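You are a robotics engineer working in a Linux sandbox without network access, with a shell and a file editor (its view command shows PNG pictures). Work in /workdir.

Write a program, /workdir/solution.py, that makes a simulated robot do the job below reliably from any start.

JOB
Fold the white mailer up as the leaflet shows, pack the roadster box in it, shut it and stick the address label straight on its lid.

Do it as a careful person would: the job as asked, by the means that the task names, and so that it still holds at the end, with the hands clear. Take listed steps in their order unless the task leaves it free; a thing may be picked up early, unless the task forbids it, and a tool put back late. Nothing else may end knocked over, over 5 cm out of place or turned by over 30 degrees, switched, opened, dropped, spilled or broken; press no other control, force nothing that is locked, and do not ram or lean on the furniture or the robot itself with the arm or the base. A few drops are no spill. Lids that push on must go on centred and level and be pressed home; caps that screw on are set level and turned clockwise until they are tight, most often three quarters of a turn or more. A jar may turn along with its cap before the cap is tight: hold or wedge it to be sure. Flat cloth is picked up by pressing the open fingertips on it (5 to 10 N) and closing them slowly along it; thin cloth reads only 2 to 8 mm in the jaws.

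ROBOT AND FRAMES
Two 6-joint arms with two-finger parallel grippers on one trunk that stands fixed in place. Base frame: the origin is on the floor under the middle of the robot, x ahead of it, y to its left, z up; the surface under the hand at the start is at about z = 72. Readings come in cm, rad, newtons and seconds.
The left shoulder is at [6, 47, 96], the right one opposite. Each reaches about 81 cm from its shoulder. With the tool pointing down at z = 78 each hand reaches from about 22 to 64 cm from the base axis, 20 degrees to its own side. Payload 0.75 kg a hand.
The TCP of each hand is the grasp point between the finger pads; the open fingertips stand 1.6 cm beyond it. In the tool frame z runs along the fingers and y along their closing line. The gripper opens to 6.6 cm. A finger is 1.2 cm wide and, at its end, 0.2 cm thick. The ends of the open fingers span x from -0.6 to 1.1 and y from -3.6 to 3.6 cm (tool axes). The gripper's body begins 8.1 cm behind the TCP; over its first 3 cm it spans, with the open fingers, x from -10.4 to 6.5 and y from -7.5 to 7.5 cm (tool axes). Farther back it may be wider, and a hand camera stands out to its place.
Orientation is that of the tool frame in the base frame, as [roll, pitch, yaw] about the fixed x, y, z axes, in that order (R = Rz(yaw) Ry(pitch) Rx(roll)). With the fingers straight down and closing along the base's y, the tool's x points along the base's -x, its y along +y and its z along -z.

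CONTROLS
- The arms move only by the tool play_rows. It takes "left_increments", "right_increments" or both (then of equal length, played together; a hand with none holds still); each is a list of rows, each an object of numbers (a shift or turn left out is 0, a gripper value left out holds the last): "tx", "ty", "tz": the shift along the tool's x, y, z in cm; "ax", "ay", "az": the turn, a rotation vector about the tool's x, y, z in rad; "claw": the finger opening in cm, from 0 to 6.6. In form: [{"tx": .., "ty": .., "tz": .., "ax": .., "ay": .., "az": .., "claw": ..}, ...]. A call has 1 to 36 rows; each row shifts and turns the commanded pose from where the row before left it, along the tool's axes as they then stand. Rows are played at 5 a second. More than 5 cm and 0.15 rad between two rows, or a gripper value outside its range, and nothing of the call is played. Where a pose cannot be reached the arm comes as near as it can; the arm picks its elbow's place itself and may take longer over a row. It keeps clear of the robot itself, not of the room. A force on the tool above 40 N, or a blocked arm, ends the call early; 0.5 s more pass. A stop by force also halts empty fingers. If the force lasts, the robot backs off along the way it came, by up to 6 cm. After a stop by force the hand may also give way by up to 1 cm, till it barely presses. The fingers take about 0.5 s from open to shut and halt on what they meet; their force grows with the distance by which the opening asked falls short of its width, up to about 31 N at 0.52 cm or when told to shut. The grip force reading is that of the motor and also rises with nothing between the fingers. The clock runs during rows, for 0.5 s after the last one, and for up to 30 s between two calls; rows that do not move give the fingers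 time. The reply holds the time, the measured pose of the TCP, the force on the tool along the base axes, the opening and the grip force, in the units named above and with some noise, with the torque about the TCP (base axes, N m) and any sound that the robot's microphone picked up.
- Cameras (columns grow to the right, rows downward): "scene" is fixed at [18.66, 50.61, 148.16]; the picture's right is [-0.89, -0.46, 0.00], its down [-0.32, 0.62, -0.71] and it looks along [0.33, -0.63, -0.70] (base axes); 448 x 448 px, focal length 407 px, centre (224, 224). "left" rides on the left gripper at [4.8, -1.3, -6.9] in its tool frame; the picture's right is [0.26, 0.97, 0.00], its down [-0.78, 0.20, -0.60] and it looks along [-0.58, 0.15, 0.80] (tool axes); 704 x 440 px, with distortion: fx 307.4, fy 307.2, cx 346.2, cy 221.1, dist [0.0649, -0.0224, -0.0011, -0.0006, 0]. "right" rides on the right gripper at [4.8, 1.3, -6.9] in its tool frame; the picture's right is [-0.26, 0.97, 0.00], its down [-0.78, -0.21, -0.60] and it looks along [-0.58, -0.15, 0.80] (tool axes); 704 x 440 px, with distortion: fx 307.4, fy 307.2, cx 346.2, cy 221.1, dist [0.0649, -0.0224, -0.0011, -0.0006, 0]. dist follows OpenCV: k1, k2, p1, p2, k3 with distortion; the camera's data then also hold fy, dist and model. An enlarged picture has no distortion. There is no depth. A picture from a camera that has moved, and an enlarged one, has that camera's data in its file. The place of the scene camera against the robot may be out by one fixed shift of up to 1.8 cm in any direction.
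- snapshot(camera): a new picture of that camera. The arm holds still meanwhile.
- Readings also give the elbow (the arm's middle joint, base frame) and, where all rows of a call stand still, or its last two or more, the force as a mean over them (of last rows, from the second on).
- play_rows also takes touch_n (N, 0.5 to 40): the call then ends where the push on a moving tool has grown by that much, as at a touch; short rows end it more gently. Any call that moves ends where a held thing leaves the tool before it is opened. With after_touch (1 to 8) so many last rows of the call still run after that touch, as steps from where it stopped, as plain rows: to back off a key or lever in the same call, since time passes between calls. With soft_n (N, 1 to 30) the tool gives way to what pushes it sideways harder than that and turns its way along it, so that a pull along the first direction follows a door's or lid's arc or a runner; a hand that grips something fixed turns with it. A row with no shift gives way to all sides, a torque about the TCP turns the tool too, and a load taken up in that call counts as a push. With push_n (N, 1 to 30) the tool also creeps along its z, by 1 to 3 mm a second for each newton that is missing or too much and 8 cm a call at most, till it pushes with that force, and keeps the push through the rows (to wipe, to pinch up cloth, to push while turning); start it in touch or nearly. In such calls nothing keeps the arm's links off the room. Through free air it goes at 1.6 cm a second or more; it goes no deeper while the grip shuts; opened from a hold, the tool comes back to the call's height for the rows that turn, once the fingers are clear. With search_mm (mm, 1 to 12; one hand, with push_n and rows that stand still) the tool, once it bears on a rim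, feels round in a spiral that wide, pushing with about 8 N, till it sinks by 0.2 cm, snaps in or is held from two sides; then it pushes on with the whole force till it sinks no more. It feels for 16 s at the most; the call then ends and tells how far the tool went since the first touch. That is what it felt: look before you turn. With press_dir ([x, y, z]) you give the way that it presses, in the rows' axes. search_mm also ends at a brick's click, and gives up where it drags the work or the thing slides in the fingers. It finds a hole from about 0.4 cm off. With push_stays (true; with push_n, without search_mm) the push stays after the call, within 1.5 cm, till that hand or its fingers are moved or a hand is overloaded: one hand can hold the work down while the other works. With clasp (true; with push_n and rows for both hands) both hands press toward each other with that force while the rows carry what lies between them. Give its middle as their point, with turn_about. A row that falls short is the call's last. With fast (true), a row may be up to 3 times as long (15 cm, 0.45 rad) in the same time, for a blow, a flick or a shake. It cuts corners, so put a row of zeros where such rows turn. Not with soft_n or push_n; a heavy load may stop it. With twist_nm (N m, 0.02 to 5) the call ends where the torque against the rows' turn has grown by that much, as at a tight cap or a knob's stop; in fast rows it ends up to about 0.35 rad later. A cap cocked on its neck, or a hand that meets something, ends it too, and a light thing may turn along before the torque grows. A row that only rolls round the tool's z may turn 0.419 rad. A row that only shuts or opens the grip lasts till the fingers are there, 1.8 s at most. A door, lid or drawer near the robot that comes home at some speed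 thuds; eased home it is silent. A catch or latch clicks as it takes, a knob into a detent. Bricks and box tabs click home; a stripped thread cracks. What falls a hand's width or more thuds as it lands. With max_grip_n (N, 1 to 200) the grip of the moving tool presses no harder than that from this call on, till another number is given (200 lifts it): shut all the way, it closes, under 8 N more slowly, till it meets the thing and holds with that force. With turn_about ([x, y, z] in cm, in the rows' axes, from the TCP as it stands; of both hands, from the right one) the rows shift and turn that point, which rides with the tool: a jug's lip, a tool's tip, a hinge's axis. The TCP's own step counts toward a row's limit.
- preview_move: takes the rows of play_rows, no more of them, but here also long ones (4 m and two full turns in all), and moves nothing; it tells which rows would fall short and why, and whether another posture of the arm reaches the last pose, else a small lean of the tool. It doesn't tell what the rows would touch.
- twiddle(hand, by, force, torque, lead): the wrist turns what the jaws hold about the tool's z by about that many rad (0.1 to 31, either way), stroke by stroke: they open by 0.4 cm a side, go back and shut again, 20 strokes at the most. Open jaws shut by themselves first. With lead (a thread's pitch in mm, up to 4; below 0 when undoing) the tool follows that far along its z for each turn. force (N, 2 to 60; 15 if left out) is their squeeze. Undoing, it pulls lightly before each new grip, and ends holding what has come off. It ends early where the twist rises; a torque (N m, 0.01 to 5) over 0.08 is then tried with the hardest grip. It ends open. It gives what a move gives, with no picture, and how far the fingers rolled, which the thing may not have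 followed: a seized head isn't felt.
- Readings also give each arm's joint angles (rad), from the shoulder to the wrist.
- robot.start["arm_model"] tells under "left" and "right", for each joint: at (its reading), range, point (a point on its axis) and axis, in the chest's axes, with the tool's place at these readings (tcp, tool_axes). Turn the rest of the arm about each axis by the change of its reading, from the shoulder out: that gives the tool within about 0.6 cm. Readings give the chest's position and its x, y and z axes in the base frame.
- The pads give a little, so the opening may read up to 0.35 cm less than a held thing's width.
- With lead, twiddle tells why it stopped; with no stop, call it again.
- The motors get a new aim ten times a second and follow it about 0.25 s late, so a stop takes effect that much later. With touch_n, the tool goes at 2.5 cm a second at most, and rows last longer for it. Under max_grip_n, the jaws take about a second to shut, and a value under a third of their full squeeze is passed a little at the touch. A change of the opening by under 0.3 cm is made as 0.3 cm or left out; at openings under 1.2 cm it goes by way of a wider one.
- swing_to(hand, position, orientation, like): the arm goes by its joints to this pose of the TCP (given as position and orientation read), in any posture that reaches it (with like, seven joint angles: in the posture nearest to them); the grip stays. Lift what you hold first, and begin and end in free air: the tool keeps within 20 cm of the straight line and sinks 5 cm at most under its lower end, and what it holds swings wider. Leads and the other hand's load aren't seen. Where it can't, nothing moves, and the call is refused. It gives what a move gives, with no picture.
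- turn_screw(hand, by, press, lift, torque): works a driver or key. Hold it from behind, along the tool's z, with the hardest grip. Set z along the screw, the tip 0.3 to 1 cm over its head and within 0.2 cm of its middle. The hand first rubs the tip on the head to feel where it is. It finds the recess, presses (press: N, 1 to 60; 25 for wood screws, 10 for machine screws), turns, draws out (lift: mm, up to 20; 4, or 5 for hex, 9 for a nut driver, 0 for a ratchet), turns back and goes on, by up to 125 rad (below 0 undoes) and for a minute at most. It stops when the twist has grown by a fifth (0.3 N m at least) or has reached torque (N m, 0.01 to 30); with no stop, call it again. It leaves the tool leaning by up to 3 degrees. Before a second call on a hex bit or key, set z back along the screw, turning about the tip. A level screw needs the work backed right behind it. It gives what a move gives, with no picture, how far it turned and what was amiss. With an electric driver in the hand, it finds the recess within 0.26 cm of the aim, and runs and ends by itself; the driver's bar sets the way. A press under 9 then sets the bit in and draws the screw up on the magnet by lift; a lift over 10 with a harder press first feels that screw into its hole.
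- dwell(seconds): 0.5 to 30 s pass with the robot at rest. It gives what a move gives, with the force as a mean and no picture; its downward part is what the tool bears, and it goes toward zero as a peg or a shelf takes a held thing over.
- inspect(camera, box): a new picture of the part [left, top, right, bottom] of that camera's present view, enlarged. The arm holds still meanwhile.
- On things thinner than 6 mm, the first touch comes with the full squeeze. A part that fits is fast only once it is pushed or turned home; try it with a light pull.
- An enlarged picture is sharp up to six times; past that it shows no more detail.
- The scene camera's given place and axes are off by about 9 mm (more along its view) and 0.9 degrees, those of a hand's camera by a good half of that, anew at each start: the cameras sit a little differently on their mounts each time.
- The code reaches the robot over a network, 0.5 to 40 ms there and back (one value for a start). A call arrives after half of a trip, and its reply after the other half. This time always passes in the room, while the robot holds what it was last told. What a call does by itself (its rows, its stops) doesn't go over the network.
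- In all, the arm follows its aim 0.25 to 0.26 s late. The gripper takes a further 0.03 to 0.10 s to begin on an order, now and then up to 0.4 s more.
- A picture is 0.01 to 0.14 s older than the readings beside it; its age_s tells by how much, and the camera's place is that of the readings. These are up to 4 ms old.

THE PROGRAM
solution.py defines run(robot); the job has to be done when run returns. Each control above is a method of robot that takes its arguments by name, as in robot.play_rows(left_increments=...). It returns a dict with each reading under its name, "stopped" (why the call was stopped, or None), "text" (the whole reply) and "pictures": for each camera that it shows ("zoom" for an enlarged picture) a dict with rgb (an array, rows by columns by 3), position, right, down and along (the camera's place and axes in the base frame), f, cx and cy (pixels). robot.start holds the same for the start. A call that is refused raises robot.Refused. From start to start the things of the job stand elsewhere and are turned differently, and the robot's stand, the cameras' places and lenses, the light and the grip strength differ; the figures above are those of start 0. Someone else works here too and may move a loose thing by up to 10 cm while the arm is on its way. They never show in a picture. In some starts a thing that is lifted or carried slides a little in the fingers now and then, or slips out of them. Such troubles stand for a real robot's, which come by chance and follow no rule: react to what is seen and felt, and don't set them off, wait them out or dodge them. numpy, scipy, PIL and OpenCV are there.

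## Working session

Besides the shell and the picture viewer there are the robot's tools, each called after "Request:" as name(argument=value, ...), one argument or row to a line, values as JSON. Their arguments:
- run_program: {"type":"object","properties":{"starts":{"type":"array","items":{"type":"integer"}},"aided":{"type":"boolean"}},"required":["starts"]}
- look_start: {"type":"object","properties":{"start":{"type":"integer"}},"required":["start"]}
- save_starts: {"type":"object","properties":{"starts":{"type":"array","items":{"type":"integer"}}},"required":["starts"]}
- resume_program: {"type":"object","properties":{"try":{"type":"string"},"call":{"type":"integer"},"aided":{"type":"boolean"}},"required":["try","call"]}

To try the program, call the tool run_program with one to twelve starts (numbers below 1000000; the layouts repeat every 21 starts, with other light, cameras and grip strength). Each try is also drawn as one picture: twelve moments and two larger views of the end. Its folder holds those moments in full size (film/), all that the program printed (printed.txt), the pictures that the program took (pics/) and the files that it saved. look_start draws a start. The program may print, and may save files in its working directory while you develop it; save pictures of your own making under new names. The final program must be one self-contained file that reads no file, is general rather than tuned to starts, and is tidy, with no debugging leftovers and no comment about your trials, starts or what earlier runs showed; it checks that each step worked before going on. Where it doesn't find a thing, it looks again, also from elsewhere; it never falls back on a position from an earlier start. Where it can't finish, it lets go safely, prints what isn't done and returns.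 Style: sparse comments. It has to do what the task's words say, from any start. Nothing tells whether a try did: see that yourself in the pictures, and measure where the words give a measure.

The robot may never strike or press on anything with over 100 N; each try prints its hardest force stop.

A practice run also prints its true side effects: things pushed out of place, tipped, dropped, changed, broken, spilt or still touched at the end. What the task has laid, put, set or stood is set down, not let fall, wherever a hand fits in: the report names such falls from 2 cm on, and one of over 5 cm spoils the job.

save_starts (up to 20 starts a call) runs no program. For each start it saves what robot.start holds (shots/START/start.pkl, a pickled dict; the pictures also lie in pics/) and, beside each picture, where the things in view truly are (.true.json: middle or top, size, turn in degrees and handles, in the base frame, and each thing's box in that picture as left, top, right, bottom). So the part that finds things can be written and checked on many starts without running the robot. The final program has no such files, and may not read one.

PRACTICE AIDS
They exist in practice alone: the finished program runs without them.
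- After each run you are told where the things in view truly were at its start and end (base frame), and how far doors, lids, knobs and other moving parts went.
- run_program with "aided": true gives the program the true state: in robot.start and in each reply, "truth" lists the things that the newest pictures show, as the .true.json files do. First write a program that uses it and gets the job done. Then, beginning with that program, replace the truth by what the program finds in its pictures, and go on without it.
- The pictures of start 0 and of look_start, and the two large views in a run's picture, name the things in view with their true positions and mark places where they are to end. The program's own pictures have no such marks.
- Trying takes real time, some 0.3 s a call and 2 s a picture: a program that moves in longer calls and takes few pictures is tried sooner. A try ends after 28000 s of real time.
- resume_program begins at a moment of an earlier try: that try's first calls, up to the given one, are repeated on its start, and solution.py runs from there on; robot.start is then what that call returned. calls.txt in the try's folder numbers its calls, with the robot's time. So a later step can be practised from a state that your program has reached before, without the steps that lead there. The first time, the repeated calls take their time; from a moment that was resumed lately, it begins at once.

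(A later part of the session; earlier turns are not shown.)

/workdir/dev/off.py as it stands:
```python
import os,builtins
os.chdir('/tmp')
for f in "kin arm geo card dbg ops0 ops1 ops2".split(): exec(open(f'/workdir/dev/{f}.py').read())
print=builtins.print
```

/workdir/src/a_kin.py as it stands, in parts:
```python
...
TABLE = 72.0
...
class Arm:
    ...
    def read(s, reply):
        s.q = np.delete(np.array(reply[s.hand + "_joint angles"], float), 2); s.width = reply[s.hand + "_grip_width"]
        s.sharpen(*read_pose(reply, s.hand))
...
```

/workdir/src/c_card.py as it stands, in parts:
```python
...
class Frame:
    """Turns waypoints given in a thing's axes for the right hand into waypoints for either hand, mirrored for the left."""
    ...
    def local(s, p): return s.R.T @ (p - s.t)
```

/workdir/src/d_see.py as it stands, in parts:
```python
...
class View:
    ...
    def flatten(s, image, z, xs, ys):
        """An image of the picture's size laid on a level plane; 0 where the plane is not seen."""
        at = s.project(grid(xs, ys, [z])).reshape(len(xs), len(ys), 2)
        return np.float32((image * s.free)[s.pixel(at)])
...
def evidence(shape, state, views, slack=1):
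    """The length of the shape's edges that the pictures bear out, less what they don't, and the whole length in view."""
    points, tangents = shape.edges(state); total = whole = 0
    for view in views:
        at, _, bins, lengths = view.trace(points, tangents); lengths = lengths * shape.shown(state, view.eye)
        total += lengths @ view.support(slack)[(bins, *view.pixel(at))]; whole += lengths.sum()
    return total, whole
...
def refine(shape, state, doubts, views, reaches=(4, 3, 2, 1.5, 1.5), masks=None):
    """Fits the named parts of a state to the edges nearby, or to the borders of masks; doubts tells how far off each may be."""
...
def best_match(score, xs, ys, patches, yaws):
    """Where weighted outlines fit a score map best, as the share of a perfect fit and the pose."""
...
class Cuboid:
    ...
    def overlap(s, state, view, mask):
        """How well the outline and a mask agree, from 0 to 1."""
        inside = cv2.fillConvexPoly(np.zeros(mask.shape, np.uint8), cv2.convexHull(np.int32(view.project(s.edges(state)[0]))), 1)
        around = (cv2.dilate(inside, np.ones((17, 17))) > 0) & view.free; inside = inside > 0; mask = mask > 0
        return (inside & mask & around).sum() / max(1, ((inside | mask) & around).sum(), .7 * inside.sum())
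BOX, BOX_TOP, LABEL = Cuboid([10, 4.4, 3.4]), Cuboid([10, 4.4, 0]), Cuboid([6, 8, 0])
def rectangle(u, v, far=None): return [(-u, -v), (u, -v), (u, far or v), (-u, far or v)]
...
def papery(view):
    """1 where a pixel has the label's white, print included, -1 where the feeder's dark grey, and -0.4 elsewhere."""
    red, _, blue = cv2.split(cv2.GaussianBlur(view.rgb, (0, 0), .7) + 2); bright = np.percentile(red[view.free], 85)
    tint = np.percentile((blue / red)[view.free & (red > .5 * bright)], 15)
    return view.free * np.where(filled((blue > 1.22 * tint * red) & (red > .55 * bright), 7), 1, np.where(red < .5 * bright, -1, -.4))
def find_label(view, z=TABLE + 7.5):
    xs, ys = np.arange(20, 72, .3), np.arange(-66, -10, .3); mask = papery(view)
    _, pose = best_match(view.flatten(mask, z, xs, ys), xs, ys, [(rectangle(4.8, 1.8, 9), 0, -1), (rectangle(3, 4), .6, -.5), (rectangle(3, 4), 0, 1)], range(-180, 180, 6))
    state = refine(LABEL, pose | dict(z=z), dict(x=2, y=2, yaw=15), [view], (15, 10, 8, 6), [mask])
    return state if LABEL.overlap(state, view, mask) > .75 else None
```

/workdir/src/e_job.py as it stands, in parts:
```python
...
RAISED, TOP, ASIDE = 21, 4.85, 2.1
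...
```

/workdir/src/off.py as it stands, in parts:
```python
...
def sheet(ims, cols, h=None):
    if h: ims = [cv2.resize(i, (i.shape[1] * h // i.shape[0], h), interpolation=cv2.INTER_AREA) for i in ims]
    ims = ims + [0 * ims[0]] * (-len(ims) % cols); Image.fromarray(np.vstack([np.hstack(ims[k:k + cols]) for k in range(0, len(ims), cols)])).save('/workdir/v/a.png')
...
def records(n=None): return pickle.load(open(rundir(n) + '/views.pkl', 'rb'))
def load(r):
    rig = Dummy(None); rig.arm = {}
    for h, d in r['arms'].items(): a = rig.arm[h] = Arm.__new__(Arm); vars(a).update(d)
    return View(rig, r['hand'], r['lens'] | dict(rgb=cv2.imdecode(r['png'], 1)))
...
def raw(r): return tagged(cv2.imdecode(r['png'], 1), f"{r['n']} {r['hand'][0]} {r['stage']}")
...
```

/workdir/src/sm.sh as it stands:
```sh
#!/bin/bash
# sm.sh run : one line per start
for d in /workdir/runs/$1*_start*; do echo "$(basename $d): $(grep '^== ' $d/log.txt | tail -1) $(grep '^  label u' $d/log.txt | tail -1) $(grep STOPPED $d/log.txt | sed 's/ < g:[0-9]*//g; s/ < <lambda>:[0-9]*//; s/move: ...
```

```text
truly, parts that move: white mailer right lid wing turns from 90 (shut) to 0 (open) degrees: 0 at the start, 0 to 10.3 on the way, 0.3 at the end; white mailer left front ear turns from 90 (shut) to 0 (open) degrees: -0 at the start, -23.2 to 136.1 on the way, 89.4 at the end; white mailer left outer wall turns from 90 (shut) to 0 (open) degrees: -0 at the start, -0.1 to 90.5 on the way, 89.4 at the end; white mailer left wall top turns from 90 (shut) to 0 (open) degrees: 0 at the start, 0 to 98.3 on the way, 84.3 at the end; white mailer right back ear turns from 90 (shut) to 0 (open) degrees: 0 at the start, -1.3 to 144.3 on the way, 89.4 at the end; white mailer front wall turns from 90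 (shut) to 0 (open) degrees: 0 at the start, 0 to 146.7 on the way, 89.6 at the end; white mailer left inner wall turns from 90 (shut) to 0 (open) degrees: 0 at the start, 0 to 112.1 on the way, 94.8 at the end; white mailer tuck flap turns from 90 (shut) to 0 (open) degrees: 0 at the start, 0 to 0 on the way, -0 at the end
Trying again: it found no way there; nothing moved
Trying again: the mailer is not seen as it should be
Trying again: the mailer is not seen as it should be
Trying again: the mailer is not seen as it should be
Trying again: the mailer is not seen as it should be
Trying again: the mailer is not seen as it should be

start 17: the program ran to its end; ended at 318 s after 271 calls; force stops 1, the hardest at 40 N; side effects: none; picture: runs/140_start17/film.png
truly, at the start (base frame, cm): white mailer middle [36.6, -10.0, 72.1], turned -119.0 degrees; roadster box middle [51.1, 19.2, 73.7], turned -19.0 degrees; white mailer inside top [37.0, -10.2, 72.3], turned -119.0 degrees; address label middle [46.9, -38.4, 79.5], turned -56.0 degrees; white mailer left front ear middle [35.4, 3.1, 72.1], turned to -0.0 degrees (shut 90.0, open 0.0); label feeder middle [50.4, -36.0, 75.7], turned -56.0 degrees; white mailer left wall top middle [43.5, 2.2, 72.1], turned to 0.0 degrees (shut 90.0, open 0.0); white mailer left inner wall middle [44.8, 4.5, 72.1], turned to 0.0 degrees (shut 90.0, open 0.0); white mailer right lid wing middle [45.3, -25.7, 72.1], turned to 0.0 degrees (shut 90.0, open 0.0); white mailer left outer wall middle [42.2, -0.2, 72.1], turned to -0.0 degrees (shut 90.0, open 0.0); white mailer right back ear middle [37.9, -23.0, 72.1], turned to 0.0 degrees (shut 90.0, open 0.0); white mailer front wall middle [30.0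, -6.2, 72.1], turned to 0.0 degrees (shut 90.0, open 0.0); white mailer lid middle [49.8, -17.4, 72.1], turned to -0.0 degrees (shut 90.0, open 0.0); white mailer back wall middle [43.3, -13.8, 72.1], turned to -0.0 degrees (shut 90.0, open 0.0); white mailer tuck flap middle [56.0, -21.0, 72.1], turned to 0.0 degrees (shut 90.0, open 0.0); white mailer right outer wall middle [31.1, -19.8, 72.1], turned to -0.0 degrees (shut 90.0, open 0.0)
truly, at the end (base frame, cm): white mailer middle [35.5, -2.0, 72.2], turned -91.0 degrees; roadster box middle [58.0, 19.8, 73.7], turned -92.0 degrees; white mailer inside top [35.9, -2.0, 72.3], turned -91.0 degrees; address label middle [46.9, -38.4, 79.5], turned -56.0 degrees; label feeder middle [50.4, -36.0, 75.7], turned -56.0 degrees; white mailer right inner wall middle [35.2, -18.7, 72.2], turned to -0.0 degrees (shut 90.0, open 0.0); white mailer right wall top middle [35.3, -16.0, 72.2], turned to 0.5 degrees (shut 90.0, open 0.0); white mailer left inner wall middle [35.8, 14.7, 72.2], turned to -0.0 degrees (shut 90.0, open 0.0); white mailer right front ear middle [27.8, -12.6, 72.2], turned to 0.1 degrees (shut 90.0, open 0.0); white mailer right outer wall middle [35.3, -13.2, 72.2], turned to 0.2 degrees (shut 90.0, open 0.0); white mailer left wall top middle [35.8, 12.0, 72.2], turned to 0.4 degrees (shut 90.0, open 0.0); white mailer left front ear middle [28.2, 8.9, 72.2], turned to -0.0 degrees (shut 90.0, open 0.0); white mailer right back ear middle [42.9, -12.9, 72.2], turned to 0.2 degrees (shut 90.0, open 0.0); white mailer left outer wall middle [35.7, 9.3, 72.2], turned to 0.2 degrees (shut 90.0, open 0.0); white mailer left back ear middle [43.3, 8.6, 72.2], turned to 0.1 degrees (shut 90.0, open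 0.0); white mailer right lid wing middle [50.7, -11.7, 72.2], turned to 0.1 degrees (shut 90.0, open 0.0)
truly, parts that move: white mailer left front ear turns from 90 (shut) to 0 (open) degrees: -0 at the start, -0 to 0.1 on the way, -0 at the end; white mailer left wall top turns from 90 (shut) to 0 (open) degrees: 0 at the start, 0 to 0.4 on the way, 0.4 at the end; white mailer left inner wall turns from 90 (shut) to 0 (open) degrees: 0 at the start, 0 to 0 on the way, -0 at the end; white mailer right lid wing turns from 90 (shut) to 0 (open) degrees: 0 at the start, 0 to 0.1 on the way, 0.1 at the end; white mailer left outer wall turns from 90 (shut) to 0 (open) degrees: -0 at the start, -0 to 0.2 on the way, 0.2 at the end; white mailer right back ear turns from 90 (shut) to 0 (open) degrees: 0 at the start, 0 to 0.2 on the way, 0.2 at the end; white mailer front wall turns from 90 (shut) to 0 (open) degrees: 0 at the start, 0 to 0.2 on the way, 0.2 at the end; white mailer lid turns from 90 (shut) to 0 (open) degrees: -0 at the start, -0 to -0 on the way, -0 at the end
Trying again: stopped in row 4 (right hand): the force on the tool passed its limit at 40 N (the readings are from after the stop); the commanded pose is now the measured one
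Trying again: the left hand finds no place to look from
Trying again: the left hand finds no place to look from
Trying again: the left hand finds no place to look from
Trying again: the left hand finds no place to look from
Trying again: the left hand finds no place to look from
```

```bash
cd /workdir/src; ./sm.sh 140 2; cd ../runs; for d in 140_start*; do echo -n "$d: "; awk '/ lock /{match($0,/<[^>]*>/); x=substr($0,RSTART,RLENGTH); split(x,a," "); if(a[4]!=last && a[4]+0==0 && substr(a[4],2)+0<1.2 && a[4]!="c1.30"){n++}; last=a[4]; if(f){printf "%s@%d %s | ", h,n,x; f=0; n=0}} /heard: click/{f=1} /== left_side/{h="L"; n=0} /== right_side/{h="R"; n=0}' $d/log.txt; echo; done
```

```text
140_start1: == end @811 sim 1130 real 1427 cpu 93   label u 2.11 v 0.36 z 4.90 yaw 0 lid 91 flap 88 
    TROUBLE 176 lever_wall < back_wall Trouble('stopped in row 5 (right hand): the force on the tool passed its limit at 40 N (the readings are from after the stop)
    TROUBLE 788 lead < stick Trouble('the left hand cannot reach [44. -5. 79.]')
140_start11: == right_side @335 sim 500 real 637 cpu 37  STOPPED  SystemError('gave up')
    TROUBLE 424 swing < sync < take_up < lock < roll < side < right_side Refusal('it found no way there; nothing moved')
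    TROUBLE 456 look < see_side < right_side Trouble('the mailer is not seen as it should be')
140_start12: == end @722 sim 1022 real 1324 cpu 81   label u 2.18 v 0.48 z 4.90 yaw 0 lid 92 flap 88 
    TROUBLE 699 lead < stick Trouble('the left hand cannot reach [44. -5. 79.]')
140_start13: == end @721 sim 1018 real 1299 cpu 80   label u 2.20 v 0.30 z 4.90 yaw 0 lid 91 flap 88 
    TROUBLE 698 lead < stick Trouble('the left hand cannot reach [44. -5. 79.]')
140_start14: == right_side @460 sim 665 real 797 cpu 41  STOPPED  SystemError('gave up')
    TROUBLE 249 pinch < lever_wall < back_wall Trouble('the fingers missed the card')
    TROUBLE 550 swing < sync < take_up < lock < roll < side < right_side Refusal('it found no way there; nothing moved')
140_start15: == end @740 sim 1058 real 1392 cpu 79   label u 2.51 v 0.36 z 4.90 yaw 0 lid 91 flap 88 
    TROUBLE 719 lead < stick Trouble('the left hand cannot reach [44. -5. 78.]')
140_start16: == right_side @330 sim 500 real 625 cpu 35  STOPPED  SystemError('gave up')
    TROUBLE 419 swing < sync < take_up < lock < roll < side < right_side Refusal('it found no way there; nothing moved')
    TROUBLE 444 look < see_side < right_side Trouble('the mailer is not seen as it should be')
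140_start17: == front_wall @166 sim 223 real 224 cpu 15  STOPPED  SystemError('gave up')
    TROUBLE 188 pry_ear < lever_wall < front_wall Trouble('stopped in row 4 (right hand): the force on the tool passed its limit at 40 N (the readings are from after the 
    TROUBLE 203 watch < fits < look < front_wall Trouble('the left hand finds no place to look from')
140_start2: == left_side @219 sim 336 real 416 cpu 17  STOPPED  SystemError('gave up')
    TROUBLE 379 lock < roll < side < left_side Trouble('the left wall did not click home')
    TROUBLE 518 lock < roll < side < left_side Trouble('the left wall did not click home')
140_start3: == end @792 sim 1107 real 1365 cpu 83   label u 2.10 v 0.40 z 4.90 yaw 0 lid 91 flap 88 
    TROUBLE 770 lead < stick Trouble('the left hand cannot reach [44. -5. 79.]')
140_start4: == front_wall @165 sim 225 real 238 cpu 14  STOPPED  SystemError('gave up')
    TROUBLE 194 lever_wall < front_wall Trouble('stopped in row 8 (right hand): the force on the tool passed its limit at 40 N (the readings are from after the stop)
    TROUBLE 209 watch < fits < look < front_wall Trouble('the left hand finds no place to look from')
140_start8: == end @720 sim 1039 real 1320 cpu 78   label u 2.20 v 0.60 z 4.90 yaw -1 lid 92 flap 88 
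    TROUBLE 699 lead < stick Trouble('the left hand cannot reach [44. -5. 79.]')
140_start1: L@2 <90.0 80.7 8.12 c0.94 w0.99> | R@2 <89.5 80.6 8.10 c0.94 w1.06> | 
140_start11: L@2 <90.4 79.8 8.19 c0.94 w0.94> | 
140_start12: L@2 <89.6 80.2 8.17 c0.94 w0.96> | R@2 <89.9 83.9 8.17 c0.94 w0.96> | 
140_start13: L@2 <89.6 80.8 8.20 c0.94 w0.94> | R@2 <90.5 81.3 8.12 c0.94 w1.02> | 
140_start14: L@3 <89.6 80.8 8.19 c0.89 w0.94> | 
140_start15: L@5 <89.6 80.4 8.18 c1.60 w1.70> | R@3 <90.4 80.4 8.09 c0.89 w1.02> | 
140_start16: L@2 <90.0 80.0 8.08 c0.94 w1.04> | 
140_start17: 
140_start2: 
140_start3: L@4 <90.3 79.9 8.20 c0.84 w0.88> | R@1 <89.5 81.2 8.15 c1.00 w1.03> | 
140_start4: 
140_start8: L@6 <89.9 79.5 8.19 c0.70 w0.88> | R@1 <89.9 81.5 8.13 c1.00 w1.01> | 
```

```bash
cd /workdir/runs; sed -n '/== front_wall/,$p' 140_start17/log.txt | cut -c1-200 | head -14; echo; sed -n '/== front_wall/,$p' 140_start4/log.txt | cut -c1-200 | head -14; sed -n '/^19[0-9]\|^18[5-9]/p' 140_start17/calls.txt | cut -c1-150; sed -n 200,214p ../src/e_job.py
```

```text
== front_wall @166 sim 223 real 224 cpu 15
  fit 170 r2.4 0.54 x=34.7-0.06 y=-1.8-0.06 yaw=-92-0.1 | F=-2
  ! 188 stops so far: 1, the hardest at 40 N stopped in row 4 (right hand): the force on the tool passed its limit at 40 N (the readings are from after the stop)
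TROUBLE 188 pry_ear < lever_wall < front_wall Trouble('stopped in row 4 (right hand): the force on the tool passed its limit at 40 N (the readings are from after the stop); the commanded pose is n
     l tip [10.39 -6.83  1.96] err [-0.59  0.14  1.63] w 4.28
     r tip [0.24 2.8  0.71] err [0.25 0.2  0.02] w 3.81
  [189] trouble: y=-2.0 yaw=-91
  ! 190 stops so far: 1, the hardest at 40 N
  ! 191 stops so far: 1, the hardest at 40 N
  ! 192 stops so far: 1, the hardest at 40 N
  ! 193 stops so far: 1, the hardest at 40 N
  ! 194 stops so far: 1, the hardest at 40 N
  ! 195 stops so far: 1, the hardest at 40 N
  ! 196 stops so far: 1, the hardest at 40 N

== front_wall @165 sim 225 real 238 cpu 14
  fit 169 r2.4 0.57 x=35.6-0.03 y=-1.9+0.05 yaw=-88+0.7 | F=-1
  [189] pry_ear -1: LFE=25
  ! 194 stops so far: 1, the hardest at 40 N stopped in row 8 (right hand): the force on the tool passed its limit at 40 N (the readings are from after the stop)
TROUBLE 194 lever_wall < front_wall Trouble('stopped in row 8 (right hand): the force on the tool passed its limit at 40 N (the readings are from after the stop); the commanded pose is n
     l tip [ 9.09 -7.71  2.39] err [-2.87 -0.31 -0.65] w 3.08
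     r tip [0.39 2.97 0.85] err [0.32 0.14 0.01] w 3.8
  [195] trouble: y=-2.1 LFE=38
  ! 196 stops so far: 1, the hardest at 40 N
  ! 197 stops so far: 1, the hardest at 40 N
  ! 198 stops so far: 1, the hardest at 40 N
  ! 199 stops so far: 1, the hardest at 40 N
  ! 200 stops so far: 1, the hardest at 40 N
  ! 201 stops so far: 1, the hardest at 40 N
185 247.6 s play_rows
186 248.9 s play_rows
187 249.8 s play_rows
188 251.2 s play_rows
189 251.2 s inspect
190 252.0 s swing_to
191 253.1 s play_rows
192 253.9 s swing_to
193 255.0 s play_rows
194 255.8 s swing_to
195 257.3 s play_rows
196 258.4 s swing_to
197 259.9 s swing_to
198 260.7 s swing_to
199 261.5 s swing_to
        if now > 80 - 3 * s.tries: return True
        s.rig.home("left")
        if not s.on_bench(1): return s.to_bench()
        s.hold_base("right", 2.7, 35, 3.8); s.lever_wall(-1, [(a, -.15) for a in np.linspace(now * (now > 12), 150, 11)], 8)
        s.state.update({"front": 88, "right front ear": -18}); s.lift_off("right"); s.rig.home("right")
    def back_wall(s):
        s.look("left", (2, 3, 3), [(-30, 40), (10, 30)], ["back", "lid", "front"]); now = s.state["back"]; s.rig.home("left")
        if now > 62: return True
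        if now < 12 and not s.on_bench(2.5): return s.to_bench()
        s.hold_base("right", 1.3, 30, OPEN); lying = now + s.state["lid"]
        if now < 25:
            s.lever_wall(1, [(now * (now > 12), 0), (30, .2), (45, .4), (62, .7)] if now > 12 else [(0, 0), (15, 0), (30, .2), (45, .4), (62, .7)], .5); now = lying = 30
        s.overfold(now, lying)
    def overfold(s, back, lid):
        """Takes the lid, which stands at that angle to the table, and bends the back wall far over by it."""
```

```bash
cd /workdir/runs; sed -n '/== left_side/,/TROUBLE/p' 140_start2/log.txt | sed 's/ | r \[[^<]*w[0-9.]* / /; s/ lock l//' | cut -c1-130 | head -48
```

```text
== left_side @219 sim 336 real 416 cpu 17
  fit 227 r2.4 0.52 x=33.5-0.10 y=-2.9+0.05 yaw=-90-0.2 | B=78 lid=-15 LO=2 LT=-0 LI=-0
  [238] pinch right: RW=4
  [242] hold_back right: x=35.6 y=4.1 yaw=-93 B=92
  fit 250 r2.4 0.51 x=35.6-0.12 y=4.0+0.06 yaw=-93+0.0 | F=88 lid=-13 LFE=2 LBE=6 LO=2 LT=-0 LI=-0
  [259] fold_ear left back: y=3.9 LBE=80
  [267] fold_ear left front: F=83 LFE=81
  fit 276 r2.4 0.50 x=35.5-0.13 y=3.8+0.03 yaw=-93+0.1 | F=83 lid=-15 LFE=82 LBE=81 LO=2 LT=-1 LI=-0
  [285] sweep left: x=35.4 y=3.6 LBE=88 LO=45 LT=32 LI=2 RO=1 RT=1
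     305 [7.7 -0.5 1.7] e[-0.4 0.1 0.3] w1.8 y=3.2 yaw=-94 F=87 LFE=89 LBE=89 LO=89 LT=76 LI=91 <88.6 75.7 7.16 c1.80 w1.80>
  ! 306 stopped in row 3 (left hand): the held thing left the tool
     309 [8.2 -0.7 1.6] e[-0.2 -0.1 0.1] w1.5 yaw=-93 LO=90 LT=71 LI=107 RW=5 <89.7 70.6 8.00 c1.30 w1.48>
     309 [8.2 -0.7 1.6] e[-0.2 -0.1 0.1] w1.5  <89.7 70.6 8.00 c1.30 w1.48>
     310 [7.6 -0.9 2.2] e[-0.5 -0.3 0. ] w1.7 yaw=-92 <89.7 69.9 7.98 c1.60 w1.73>
  ! 311 stopped in row 3 (left hand): the held thing left the tool
     314 [7.7 -0.6 2.5] e[-0.7 0. 0.3] w1.0 yaw=-93 LT=66 LI=111 <90.3 65.7 7.94 c1.00 w1.04>
     314 [7.7 -0.6 2.5] e[-0.7 0. 0.3] w1.0  <90.3 65.7 7.94 c1.00 w1.04>
     315 [7.8 -0.5 1. ] e[-0.7 0.1 0.2] w1.0 lid=-13 <90.2 66.5 8.07 c1.00 w1.04>
     316 [7.6 -0.9 2.2] e[-0.6 -0.3 0. ] w1.6 LT=63 LI=105 <89.1 63.4 7.33 c1.60 w1.55>
     317 [7.9 -0.8 2.5] e[-0.6 -0.2 0.3] w1.1 LI=114 <90.0 63.0 7.95 c0.94 w1.12>
     318 [7.9 -0.9 0.7] e[-0.5 -0.3 -0.1] w1.0 LT=68 LI=111 RW=4 <90.0 68.0 8.11 c0.94 w1.01>
     319 [7.7 -1. 1.9] e[-0.4 -0.4 -0.3] w1.4 LT=64 LI=108 RW=5 <89.4 64.0 7.54 c1.60 w1.44>
     320 [7.9 -0.8 2.2] e[-0.5 -0.2 0. ] w0.9 LI=116 <90.3 63.9 8.19 c0.89 w0.86>
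     321 [8. -0.8 0.6] e[-0.5 -0.2 -0.2] w0.9 LT=68 LI=112 RW=4 <90.1 67.9 8.20 c0.89 w0.86>
     322 [7.6 -0.9 1.9] e[-0.5 -0.3 -0.3] w1.7 LT=63 LI=105 RW=5 <89.1 63.0 7.30 c1.60 w1.66>
     323 [7.9 -0.9 2. ] e[-0.6 -0.3 -0.2] w0.9 LT=64 LI=116 <90.3 64.0 8.19 c0.84 w0.86>
  ! 324 stopped in row 7 (left hand): the held thing left the tool
     327 [8. -0.9 0.6] e[-0.5 -0.3 -0.2] w0.9 LT=68 LI=112 <90.1 67.7 8.20 c0.84 w0.86>
     327 [8. -0.9 0.6] e[-0.5 -0.3 -0.2] w0.9  <90.1 67.7 8.20 c0.84 w0.86>
     328 [7.6 -0.9 2. ] e[-0.5 -0.3 -0.2] w1.7 LT=63 LI=106 <89.1 62.6 7.30 c1.60 w1.66>
     329 [8. -0.9 2. ] e[-0.6 -0.3 -0.2] w0.9 LT=64 LI=116 <90.3 64.0 8.19 c0.78 w0.90>
     330 [8. -0.8 1. ] e[-0.5 -0.2 0.2] w0.9 RW=4 <90.3 64.8 8.19 c0.78 w0.90>
     331 [7.7 -0.9 1.8] e[-0.4 -0.3 -0.4] w1.5 LI=109 RW=5 <89.4 63.1 7.57 c1.60 w1.48>
     332 [8. -0.9 2. ] e[-0.6 -0.3 -0.2] w0.8 LI=116 <90.3 63.9 8.19 c0.70 w0.83>
     333 [8.1 -0.8 1.5] e[-0.5 -0.2 0.7] w0.8 LT=65 LI=115 RW=3 <90.3 65.0 8.20 c0.70 w0.83>
     334 [7.7 -1.1 1.7] e[-0.4 -0.5 -0.5] w1.5 x=35.2 LT=63 LI=108 RW=5 <89.3 62.9 7.47 c1.60 w1.51>
  ! 335 stopped in row 2 (left hand): the held thing left the tool
     338 [7.9 -0.7 2.5] e[-0.6 -0.1 0.3] w0.9 x=35.4 LT=65 LI=115 <90.2 65.1 8.20 c0.97 w0.90>
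     338 [7.9 -0.7 2.5] e[-0.6 -0.1 0.3] w0.9  <90.2 65.1 8.20 c0.97 w0.90>
     339 [7.9 -0.5 1. ] e[-0.5 0.1 0.2] w0.9 LT=67 LI=112 RW=3 <90.1 67.4 8.19 c0.97 w0.94>
     340 [7.6 -1. 2.4] e[-0.5 -0.4 0.2] w1.6 LT=61 LI=106 <89.0 61.3 7.21 c1.60 w1.58>
     341 [7.8 -0.8 2.4] e[-0.6 -0.2 0.2] w1.1 LT=63 LI=113 <89.9 63.1 7.94 c0.91 w1.12>
     342 [7.9 -0.8 0.7] e[-0.6 -0.2 -0.1] w0.9 LT=69 LI=111 <90.0 68.8 8.20 c0.91 w0.94>
     343 [7.6 -1. 2.3] e[-0.5 -0.4 0.1] w1.6 LT=62 LI=106 <89.7 61.8 7.28 c1.60 w1.55>
  ! 344 stopped in row 3 (left hand): the held thing left the tool
     347 [7.8 -0.7 2.4] e[-0.7 -0.1 0.2] w0.9 LT=64 LI=115 <90.3 64.4 8.20 c0.86 w0.90>
     347 [7.8 -0.7 2.4] e[-0.7 -0.1 0.2] w0.9  <90.3 64.4 8.20 c0.86 w0.90>
     348 [7.8 -0.8 0.9] e[-0.6 -0.2 0.1] w0.9 LT=68 LI=112 <90.1 67.7 8.19 c0.86 w0.90>
```

```bash
cd /workdir/runs; sed -n '/== left_side/,/TROUBLE/p' 140_start2/log.txt | sed 's/ | r \[[^<]*w[0-9.]* / /; s/ lock l//' | cut -c1-130 | sed -n '53,84p'; for k in 8 15; do echo; sed -n '/== left_side/,/heard: click/p' 140_start$k/log.txt | grep lock | sed 's/.*</</' | tr '\n' ' '; done; cat ../src/c_card.py | head -40
```

```text
     353 [8.6 -0.7 1.5] e[0.1 -0.1 0. ] w2.5 LI=116 <90.3 64.0 8.19 c2.40 w2.45>
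     354 [8.7 -0.7 1.5] e[-0.3 -0.1 -0. ] w2.6  <90.3 64.1 8.19 c2.40 w2.56>
     355 [8.8 -0.7 1.4] e[-0.2 -0.1 -0.1] w2.6 LT=65 LI=115 <90.2 65.0 8.20 c2.40 w2.59>
     356 [8.8 -0.7 1.4] e[-0.2 -0.1 -0.1] w2.7 yaw=-94 <90.2 65.6 8.20 c2.40 w2.66>
     357 [8.9 -0.7 1.4] e[-0.1 -0.1 -0.1] w2.7 LT=67 LI=113 RW=2 <90.1 67.0 8.20 c2.40 w2.74>
     358 [8.9 -0.7 1.3] e[-0.3 -0.1 0.4] w2.7 LT=69 LI=111 <90.0 68.7 8.20 c2.40 w2.70>
     359 [8.6 -0.8 1. ] e[-0.2 -0.2 0. ] w2.4 LT=68 <90.0 67.7 8.09 c2.40 w2.38>
     360 [8.1 -0.6 1.7] e[-0.2 -0. 0.2] w1.4 LT=66 <90.0 66.5 8.06 c1.30 w1.44>
     361 [8.6 -0.6 1.7] e[0.1 -0. 0.2] w2.5 LT=65 LI=113 <90.0 65.2 8.05 c2.40 w2.45>
     362 [8.8 -0.7 1.6] e[-0.2 -0.1 0.1] w2.6 LT=66 <90.1 66.4 8.20 c2.40 w2.59>
     363 [8.8 -0.7 1.6] e[-0.2 -0.1 0.1] w2.6  <90.1 67.0 8.20 c2.40 w2.59>
     364 [8.9 -0.7 1.6] e[-0.1 -0.1 0.1] w2.7 LT=68 <90.1 67.8 8.20 c2.40 w2.66>
     365 [8.9 -0.7 1.6] e[-0.1 -0.1 0.1] w2.7 LI=112 <90.0 68.5 8.21 c2.40 w2.74>
     366 [9. -0.7 1.6] e[-0. -0.1 0.1] w2.8 LT=69 <90.0 68.8 8.20 c2.40 w2.77>
     367 [9. -0.7 1.4] e[-0.2 -0.1 0.5] w2.8 LI=111 <90.0 69.4 8.19 c2.40 w2.77>
     368 [8.7 -0.7 1.1] e[-0.1 -0.1 0.1] w2.5  <89.9 68.6 8.09 c2.40 w2.45>
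     369 [8.1 -0.8 1.7] e[-0.2 -0.2 0.2] w1.4 x=35.2 yaw=-93 LT=66 <89.9 66.3 8.02 c1.30 w1.44>
     370 [8.7 -0.7 1.6] e[0.2 -0.1 0.1] w2.5 LI=114 <90.1 65.5 8.13 c2.40 w2.48>
     371 [8.8 -0.7 1.6] e[-0.2 -0.1 0.1] w2.6  <90.1 66.4 8.20 c2.40 w2.59>
     372 [8.9 -0.7 1.6] e[-0.1 -0.1 0.1] w2.6  <90.1 67.0 8.20 c2.40 w2.63>
     373 [8.9 -0.7 1.6] e[-0.1 -0.1 0.1] w2.7 LT=68 LI=112 <90.1 67.7 8.20 c2.40 w2.74>
     374 [9. -0.7 1.5] e[-0. -0.1 0. ] w2.8  <90.0 68.3 8.20 c2.40 w2.77>
     375 [9. -0.7 1.5] e[0. -0.1 0. ] w2.8 yaw=-94 LT=69 <90.0 68.7 8.20 c2.40 w2.81>
     376 [9.1 -0.7 1.5] e[0.1 -0.1 0. ] w2.9 LI=111 <90.0 68.9 8.20 c2.40 w2.88>
     377 [9.1 -0.7 1.3] e[-0.1 -0.1 0.4] w2.8 LT=70 <89.9 69.8 8.20 c2.40 w2.84>
     378 [8.7 -0.8 1. ] e[-0.1 -0.2 0. ] w2.5 LT=69 LI=109 <89.8 68.7 8.03 c2.40 w2.45>
     379 [8.3 -0.7 8.3] e[-0.1 -0.1 0.3] w3.5 yaw=-93 LFE=84 LBE=88 LO=52 LT=43 LI=69 <51.9 43.0 7.32 c3.50 w3.46>
TROUBLE 379 lock < roll < side < left_side Trouble('the left wall did not click home')

<88.6 81.7 7.11 c1.80 w1.89> <88.6 81.7 7.11 c1.80 w1.89> <89.6 70.7 7.96 c1.30 w1.36> <89.6 70.7 7.96 c1.30 w1.36> <89.6 70.2 7.94 c1.60 w1.68> <90.1 68.4 8.20 c1.00 w0.88> <90.1 68.4 8.20 c1.00 w0.88> <89.8 70.2 8.12 c1.00 w0.98> <89.6 70.0 7.87 c1.60 w1.65> <90.0 69.1 8.19 c0.94 w0.88> <89.9 70.2 8.19 c0.94 w0.88> <88.9 69.5 7.32 c1.60 w1.65> <90.0 68.6 8.16 c0.89 w0.94> <90.0 68.6 8.16 c0.89 w0.94> <90.0 68.8 8.16 c0.89 w0.94> <89.5 71.0 7.40 c1.60 w1.50> <90.0 68.9 8.20 c0.84 w0.88> <90.0 69.0 8.20 c0.84 w0.88> <88.9 69.3 7.29 c1.60 w1.65> <90.0 69.4 8.19 c0.78 w0.88> <89.6 79.5 8.20 c0.78 w0.91> <89.5 79.3 8.08 c1.60 w1.61> 
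<88.7 96.5 6.53 c1.80 w2.02> <88.8 76.6 7.36 c1.30 w1.44> <89.0 71.0 7.16 c1.60 w1.70> <89.5 70.8 7.85 c1.00 w1.12> <89.5 70.8 7.85 c1.00 w1.12> <89.9 69.7 8.13 c1.00 w0.99> <89.9 69.7 8.13 c1.00 w0.99> <89.5 70.1 7.87 c1.60 w1.63> <90.0 68.1 8.10 c0.94 w0.96> <89.9 69.4 8.14 c0.94 w0.96> <88.9 70.1 7.32 c1.60 w1.66> <90.0 68.7 8.20 c0.89 w0.90> <90.0 68.7 8.20 c0.89 w0.90> <90.0 68.4 8.20 c0.89 w0.80> <90.0 68.4 8.20 c0.89 w0.80> <89.4 70.6 7.74 c1.60 w1.63> <90.1 66.9 8.20 c0.84 w0.90> <90.0 69.2 8.19 c0.84 w0.90> <90.0 69.2 8.19 c0.84 w0.90> <88.9 68.7 7.25 c1.60 w1.66> <90.0 69.3 8.19 c0.78 w0.90> <89.6 79.3 8.20 c0.78 w0.93> 
"#The mailer, in its own axes: u along its length, v toward the lid, and up"
CARD = .28
def symmetric(half): return half + [(-u, v) for u, v in half[::-1]]
def cut_blank():
    """Each panel's parent, a point on its crease, the crease's direction and the outline."""
    panels = {"base": (None, ZERO, U, symmetric([(8.83, -5.26), (8.83, 5.26)])),
              "front": ("base", -5.26 * V, -U, symmetric([(0, -8.92), (.54, -9.06), (.93, -9.46), (1.08, -10), (8.5, -10), (8.5, -5.26)])[:-1]),
              "back": ("base", 5.26 * V, U, symmetric([(8.5, 5.26), (8.5, 10.07)])),
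              "lid": ("back", 10.07 * V, U, symmetric([(7.71, 10.07), (7.71, 20.22)])),
              "flap": ("lid", 20.22 * V, U, symmetric([(7.18, 20.22), (7.18, 22.3), (6.9, 23.32), (6.1, 24.05), (5.1, 24.3)]))}
    for hand, side in SIDE.items():
        for name, parent, outline in (
                ("front ear", "front", [(8.5, -9.8), (10.8, -9.62), (13.17, -8.17), (13.17, -5.87), (12.75, -5.5), (8.5, -5.5)]),
                ("back ear", "back", [(8.5, 5.5), (12.75, 5.5), (13.17, 5.87), (13.17, 8.17), (10.8, 9.6), (8.5, 9.78)]),
                ("wing", "lid", [(7.71, 10.26), (8.55, 10.48), (9.28, 11.02), (9.93, 11.82), (11.48, 14.6), (11.48, 18.13), (7.71, 19.47)]),
                ("outer", "base", [(8.83, -5.3), (13.63, -5.3), (13.63, 5.3), (8.83, 5.3)]),
                ("top", hand + " outer", [(13.63, -4.9), (14.31, -4.9), (14.31, 4.9), (13.63, 4.9)]),
                ("inner", hand + " top", [(14.31, -4.9), (18.68, -4.6), (18.68, 4.6), (14.31, 4.9)])):
            panels[f"{hand} {name}"] = parent, side * outline[0][0] * U, -side * V, [(side * u, v) for u, v in outline[::side]]
    return panels
PANELS = cut_blank()
CREASES = list(PANELS)[1:]
def placed(folds):
    """Each panel's turn and shift from the flat blank."""
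    out = {"base": (np.eye(3), ZERO)}
    for name in CREASES:
        parent, at, axis, _ = PANELS[name]; R, t = out[parent]; hinge = at + UP * CARD / 2; Q = rot(axis * np.radians(folds.get(name, 0)))
        out[name] = R @ Q, R @ (hinge - Q @ hinge) + t
    return out
def spot(folds, name, u, v, z=0):
    R, t = placed(folds)[name]
    return R @ [u, v, z] + t
def within(name, points):
    outline = np.array(PANELS[name][3]); along = np.roll(outline, -1, 0) - outline
    if name == "front": return (np.abs(points[:, :2] - [0, -7.63]) < [8.5, 2.37]).all(1)
    return (along[:, 0] * (points[:, 1:2] - outline[:, 1]) >= along[:, 1] * (points[:, :1] - outline[:, 0])).all(1)
def tip_at(p, R, opening, side):
    """Where the middle between the tips has to be for the finger on that side to have its tip at p."""
    return np.array(p, float) - R[:, 1] * np.sign(R[:, 1] @ side) * opening / 2
```

```bash
cd /workdir/src; sed -n '/^class Arm/,$p' a_kin.py; cat > /tmp/v.py <<'E'
exec(open('/workdir/src/off.py').read())
ims=[]
for k in (1,12,15):
    R=records(f'140_start{k}'); P=[r for r in R if r['stage']=='peel'][-2:]; S_=[r for r in R if r['stage']=='stick'][-1:]
    ims+=[raw(r) for r in P+S_]
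sheet(ims,3,300)
E
python3 /tmp/v.py
```

```text
class Arm:
    """One arm's readings, commands and calibration. Its poses are those of the middle between the fingertips."""
    def __init__(s, hand, start):
        s.hand = hand; s.errors = np.zeros(18); s.learnt = np.zeros((2, 6))
        p, R = read_pose(start, hand); picture = start["pictures"][hand]
        s.mount = R.T @ (picture["position"] - p) - TIP, R.T @ camera_axes(picture)
        s.read(start); s.claw = min(s.width, OPEN); s.settle(s.q, s.q, np.zeros(6))
    def read(s, reply):
        s.q = np.delete(np.array(reply[s.hand + "_joint angles"], float), 2); s.width = reply[s.hand + "_grip_width"]
        s.sharpen(*read_pose(reply, s.hand))
    def sharpen(s, p, R):
        """The tool's pose is read more finely than the joints."""
        q = inverse(s.hand, p, R, s.q)
        if q is not None and np.abs(q - s.q).max() < .02: s.q = q
    def settle(s, wanted, ordered, run):
        s.wanted, s.ordered, s.run = wanted, ordered, run
        s.goal, s.push, s.preload = s.pose(wanted), ZERO, np.zeros(6)
    def lag(s, q, run):
        """How far gravity and friction leave each joint from its command after it has run that way."""
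        at, axes, R = links(s.hand, q); weights = ((.75, at[2], 2), (.4, at[3], 3), (.9, at[5] + R @ [-1, 0, 7], 6))
        load = -.0981 * sum(mass * np.cross(axes, p - at)[:, 2] * (np.arange(6) < joints) for mass, p, joints in weights)
        sag = load * [0, .185, .11, .35, .38, .3]; band = np.abs(load) * [0, .1, .045, 0, 0, 0] + [.18, .5, .35, .1, .28, .15]
        return np.where(run > 0, np.radians(sag - band) + s.learnt[0], np.radians(sag + band) + s.learnt[1])
    def learn(s):
        miss = np.clip(s.q - s.ordered - s.lag(s.q, s.run), -.015, .015)
        s.learnt += .3 * miss * [s.run > .012, s.run < -.012]
    def foot(s):
        B = rot(s.errors[9:12]); middle = np.array([35, 0, TABLE])
        return B, middle - B @ middle + s.errors[6:9]
    def pose(s, q=None):
        p, R = forward(s.hand, (s.q if q is None else q) + s.errors[:6]); B, t = s.foot()
        return B @ (p + R @ TIP) + t, B @ R
    def camera(s, q):
        p, R = s.pose(q)
        return p + R @ (s.mount[0] + s.errors[12:15]), R @ rot(s.errors[15:]) @ s.mount[1]
    def solve(s, p, R, near):
        B, t = s.foot(); q = inverse(s.hand, B.T @ (p - R @ TIP - t), B.T @ R, near + s.errors[:6])
        return None if q is None else q - s.errors[:6]
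    def parts(s, q, opening):
        at = links(s.hand, q + s.errors[:6])[0]; cube = block([-3.5] * 3, [3.5] * 3, 8)
        return hand_parts(*s.pose(q), opening) + [np.vstack([cube + p for p in np.linspace(a, b, 8)]) for a, b in (at[1:3], at[2:4])]
    def posture(s, poses):
        """How awkward it is to follow these poses, and the best joint angles to begin with."""
        best = np.inf, None; first = s.solve(*poses[0][:2], np.zeros(6))
        if first is None: return best
        crowding = 5 * max(0, 1.5 - min(off_platform(CORNERS @ R.T + p) for p, R, *_ in poses))
        crowding += max(0, 19 - min(norm((p - (HAND + TIP[2]) * R[:, 2] - shoulder(s.hand))[:2]) for p, R, *_ in poses))
        for q in (first, wrap(first * [1, 1, 1, 1, -1, 1] + [0, 0, 0, np.pi, 0, np.pi])):
            Q = [q]; bend = q[4]
            for p, R, *_ in poses:
                Q.append(s.solve(p, R, Q[-1]))
                if Q[-1] is None: return best
            Q = np.array(Q[1:]); twist = np.abs(Q).max(0); jump = np.abs(np.diff(Q[:, 3], prepend=Q[0, 3])).max()
            cost = crowding + 1.2 * twist[3] + .3 * twist[5] + 1.5 * (bend < 0) + 100 * max(0, .15 - leeway(Q)) + 3 * max(0, jump - .6) + 12 * max(0, .6 - Q[:, 2].min())
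            if cost < best[0]: best = cost, Q[0]
        return best
```

View /workdir/v/a.png

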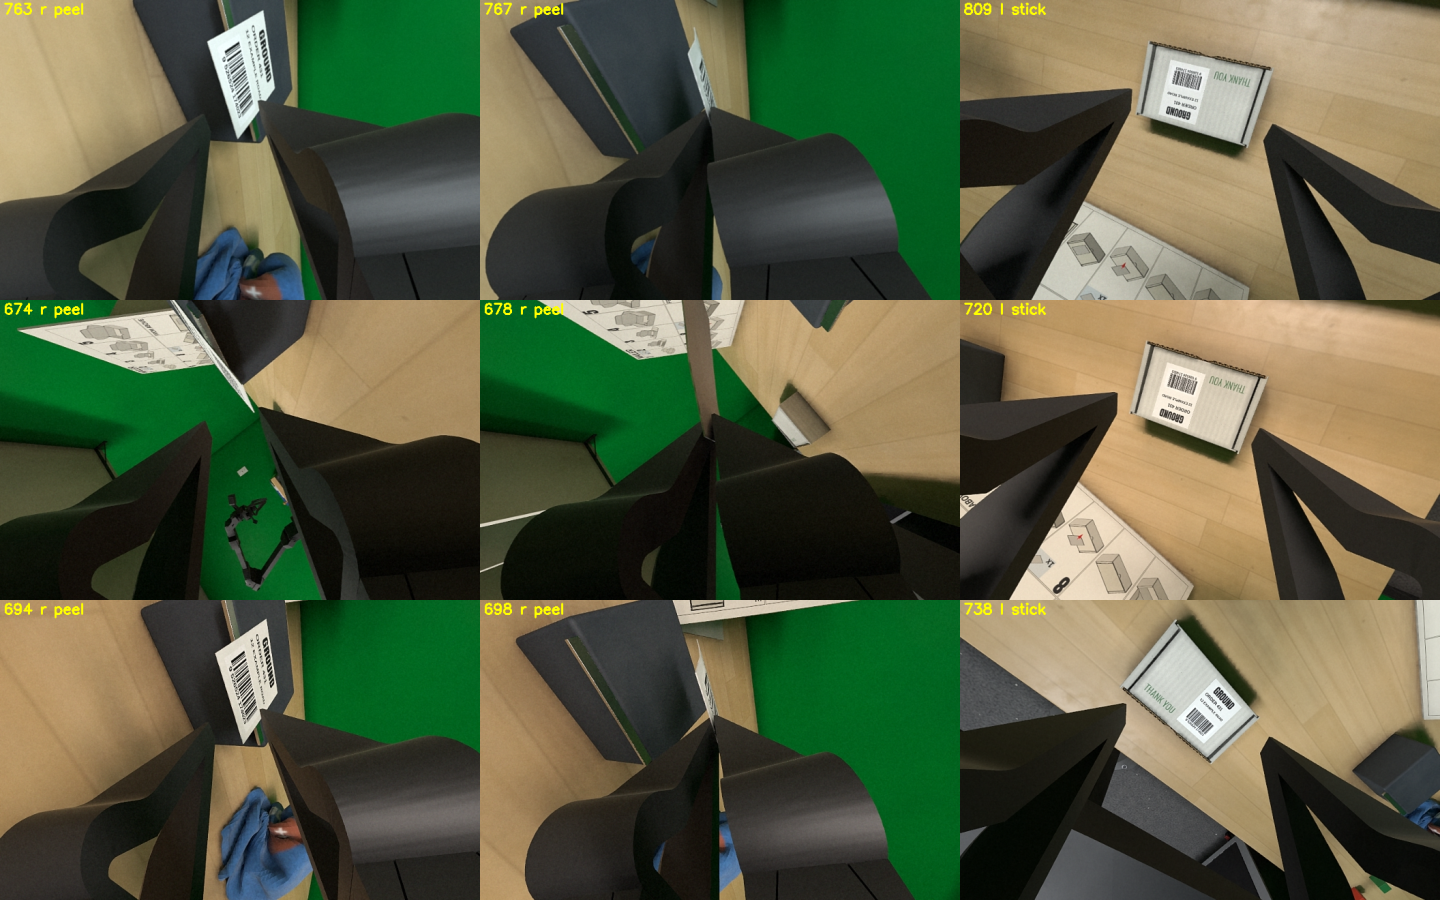

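```bash
cd /workdir/src; cat > /tmp/v.py <<'E'
exec(open('/workdir/src/off.py').read())
def inky(view):
    """1 where a pixel lies in black print, and -1 where it is blank."""
    grey = view.rgb.max(2); white = cv2.morphologyEx(grey, cv2.MORPH_CLOSE, np.ones((25, 25)))
    return np.clip(8 * (1 - cv2.blur(grey / (white + 1), (5, 5))) - 1.6, -1, 1)
def find_print(view, lid):
    xs, ys = (np.arange(-10, 10, .15) + lid[k] for k in "xy")
    patches = [(rectangle(3, 4), 0, -.6), (rectangle(2.2, -.1, 2.1), 0, 0), (rectangle(2, 3.2, -.9), 0, 1), (rectangle(2, -2.2, 3.4), 0, 1)]
    return best_match(view.flatten(inky(view), TABLE + TOP, xs, ys), xs, ys, patches, lid["yaw"] + np.arange(-30, 31, 2))
ims=[]
for k in (1,3,8,12,13,15):
    R=records(f'140_start{k}'); P=[r for r in R if r['stage']=='peel'][-2:]; S_=[r for r in R if r['stage']=='stick']
    L=[r for r in R if r['stage']=='peel'][-3]; T=L['T']['address label']; t,a=L['offset']
    V3=[load(r) for r in R if r['stage']=='peel']
    label=find_label(V3[0]); views=V3[-4:-2]; label = refine(LABEL, label, dict(x=2, y=2, z=1, yaw=10), views, (15, 10, 6, 6), [papery(view) for view in views]); label=refine(LABEL, label, dict(x=.2, y=.2, z=.2, yaw=1), views, (2, 1.5))
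    pre,post=V3[-2:]; out=[]
    for d in ((0,0),(2,0),(0,2),(0,-2),(-2,0),(5,0)):
        st=label|dict(x=label['x']+d[0],y=label['y']+d[1]); e=evidence(LABEL,st,[pre],3); out.append(f"{LABEL.overlap(st,pre,papery(pre)):.2f}/{e[0]/max(e[1],1):.2f}")
    e=evidence(LABEL,label,[post],3); print(k,'pre',out,'post',f"{LABEL.overlap(label,post,papery(post)):.2f} {e[0]/max(e[1],1):.2f} {e[1]:.0f}")
    for r in (S_[1],S_[-2],S_[-1]):
        v=load(r); st=r['state']; sh,p=find_print(v,st); print('   ',f'{sh:.2f}',Frame(st,'right').local(np.array([p['x'],p['y'],0]))[:2],round(p['yaw']-st['yaw']))
    xs, ys = (np.arange(-10, 10, .1) + st[k] for k in "xy")
    ims.append(np.uint8(np.dstack([v.flatten(inky(v),TABLE+TOP,xs,ys)*127+128]*3)))
sheet(ims,6)
E
python3 /tmp/v.py
```

```text
1 pre ['0.95/0.45', '0.63/-0.30', '0.61/0.15', '0.64/0.05', '0.50/-0.15', '0.37/0.19'] post 0.01 -0.04 441
    0.48 [-6.48  8.14] -2
    0.85 [2.2 0. ] -2
    0.86 [ 2.2  -0.15] -2
3 pre ['0.95/0.47', '0.65/-0.27', '0.64/0.15', '0.61/-0.07', '0.49/-0.14', '0.37/0.13'] post 0.01 -0.13 502
    0.48 [4.42 8.17] -4
    0.82 [2.05 0.21] 0
    0.83 [2.05 0.06] 0
8 pre ['0.94/0.43', '0.69/-0.28', '0.73/0.09', '0.66/0.14', '0.52/-0.12', '0.38/0.13'] post 0.01 -0.19 492
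    0.44 [4.27 8.02] 4
    0.78 [2.05 0.36] 0
    0.72 [2.05 0.36] 0
12 pre ['0.28/0.12', '0.28/0.15', '0.16/0.08', '0.44/0.25', '0.25/0.14', '0.24/0.07'] post 0.00 -0.25 157
    0.46 [-1.35  7.96] -2
    0.82 [2.34 0.27] -2
    0.83 [2.35 0.12] -2
13 pre ['0.49/0.37', '0.42/0.36', '0.31/0.37', '0.45/0.36', '0.47/0.39', '0.24/0.33'] post 0.01 -0.25 157
    0.49 [-6.57  8.07] 4
    0.72 [2.2  0.03] 0
    0.48 [-6.87  7.77] 0
15 pre ['0.95/0.43', '0.67/-0.16', '0.59/0.09', '0.70/0.22', '0.55/-0.08', '0.37/0.19'] post 0.03 0.02 475
    0.48 [4.21 8.04] 2
    0.86 [ 2.5  -0.01] -2
    0.85 [ 2.35 -0.01] -2
```

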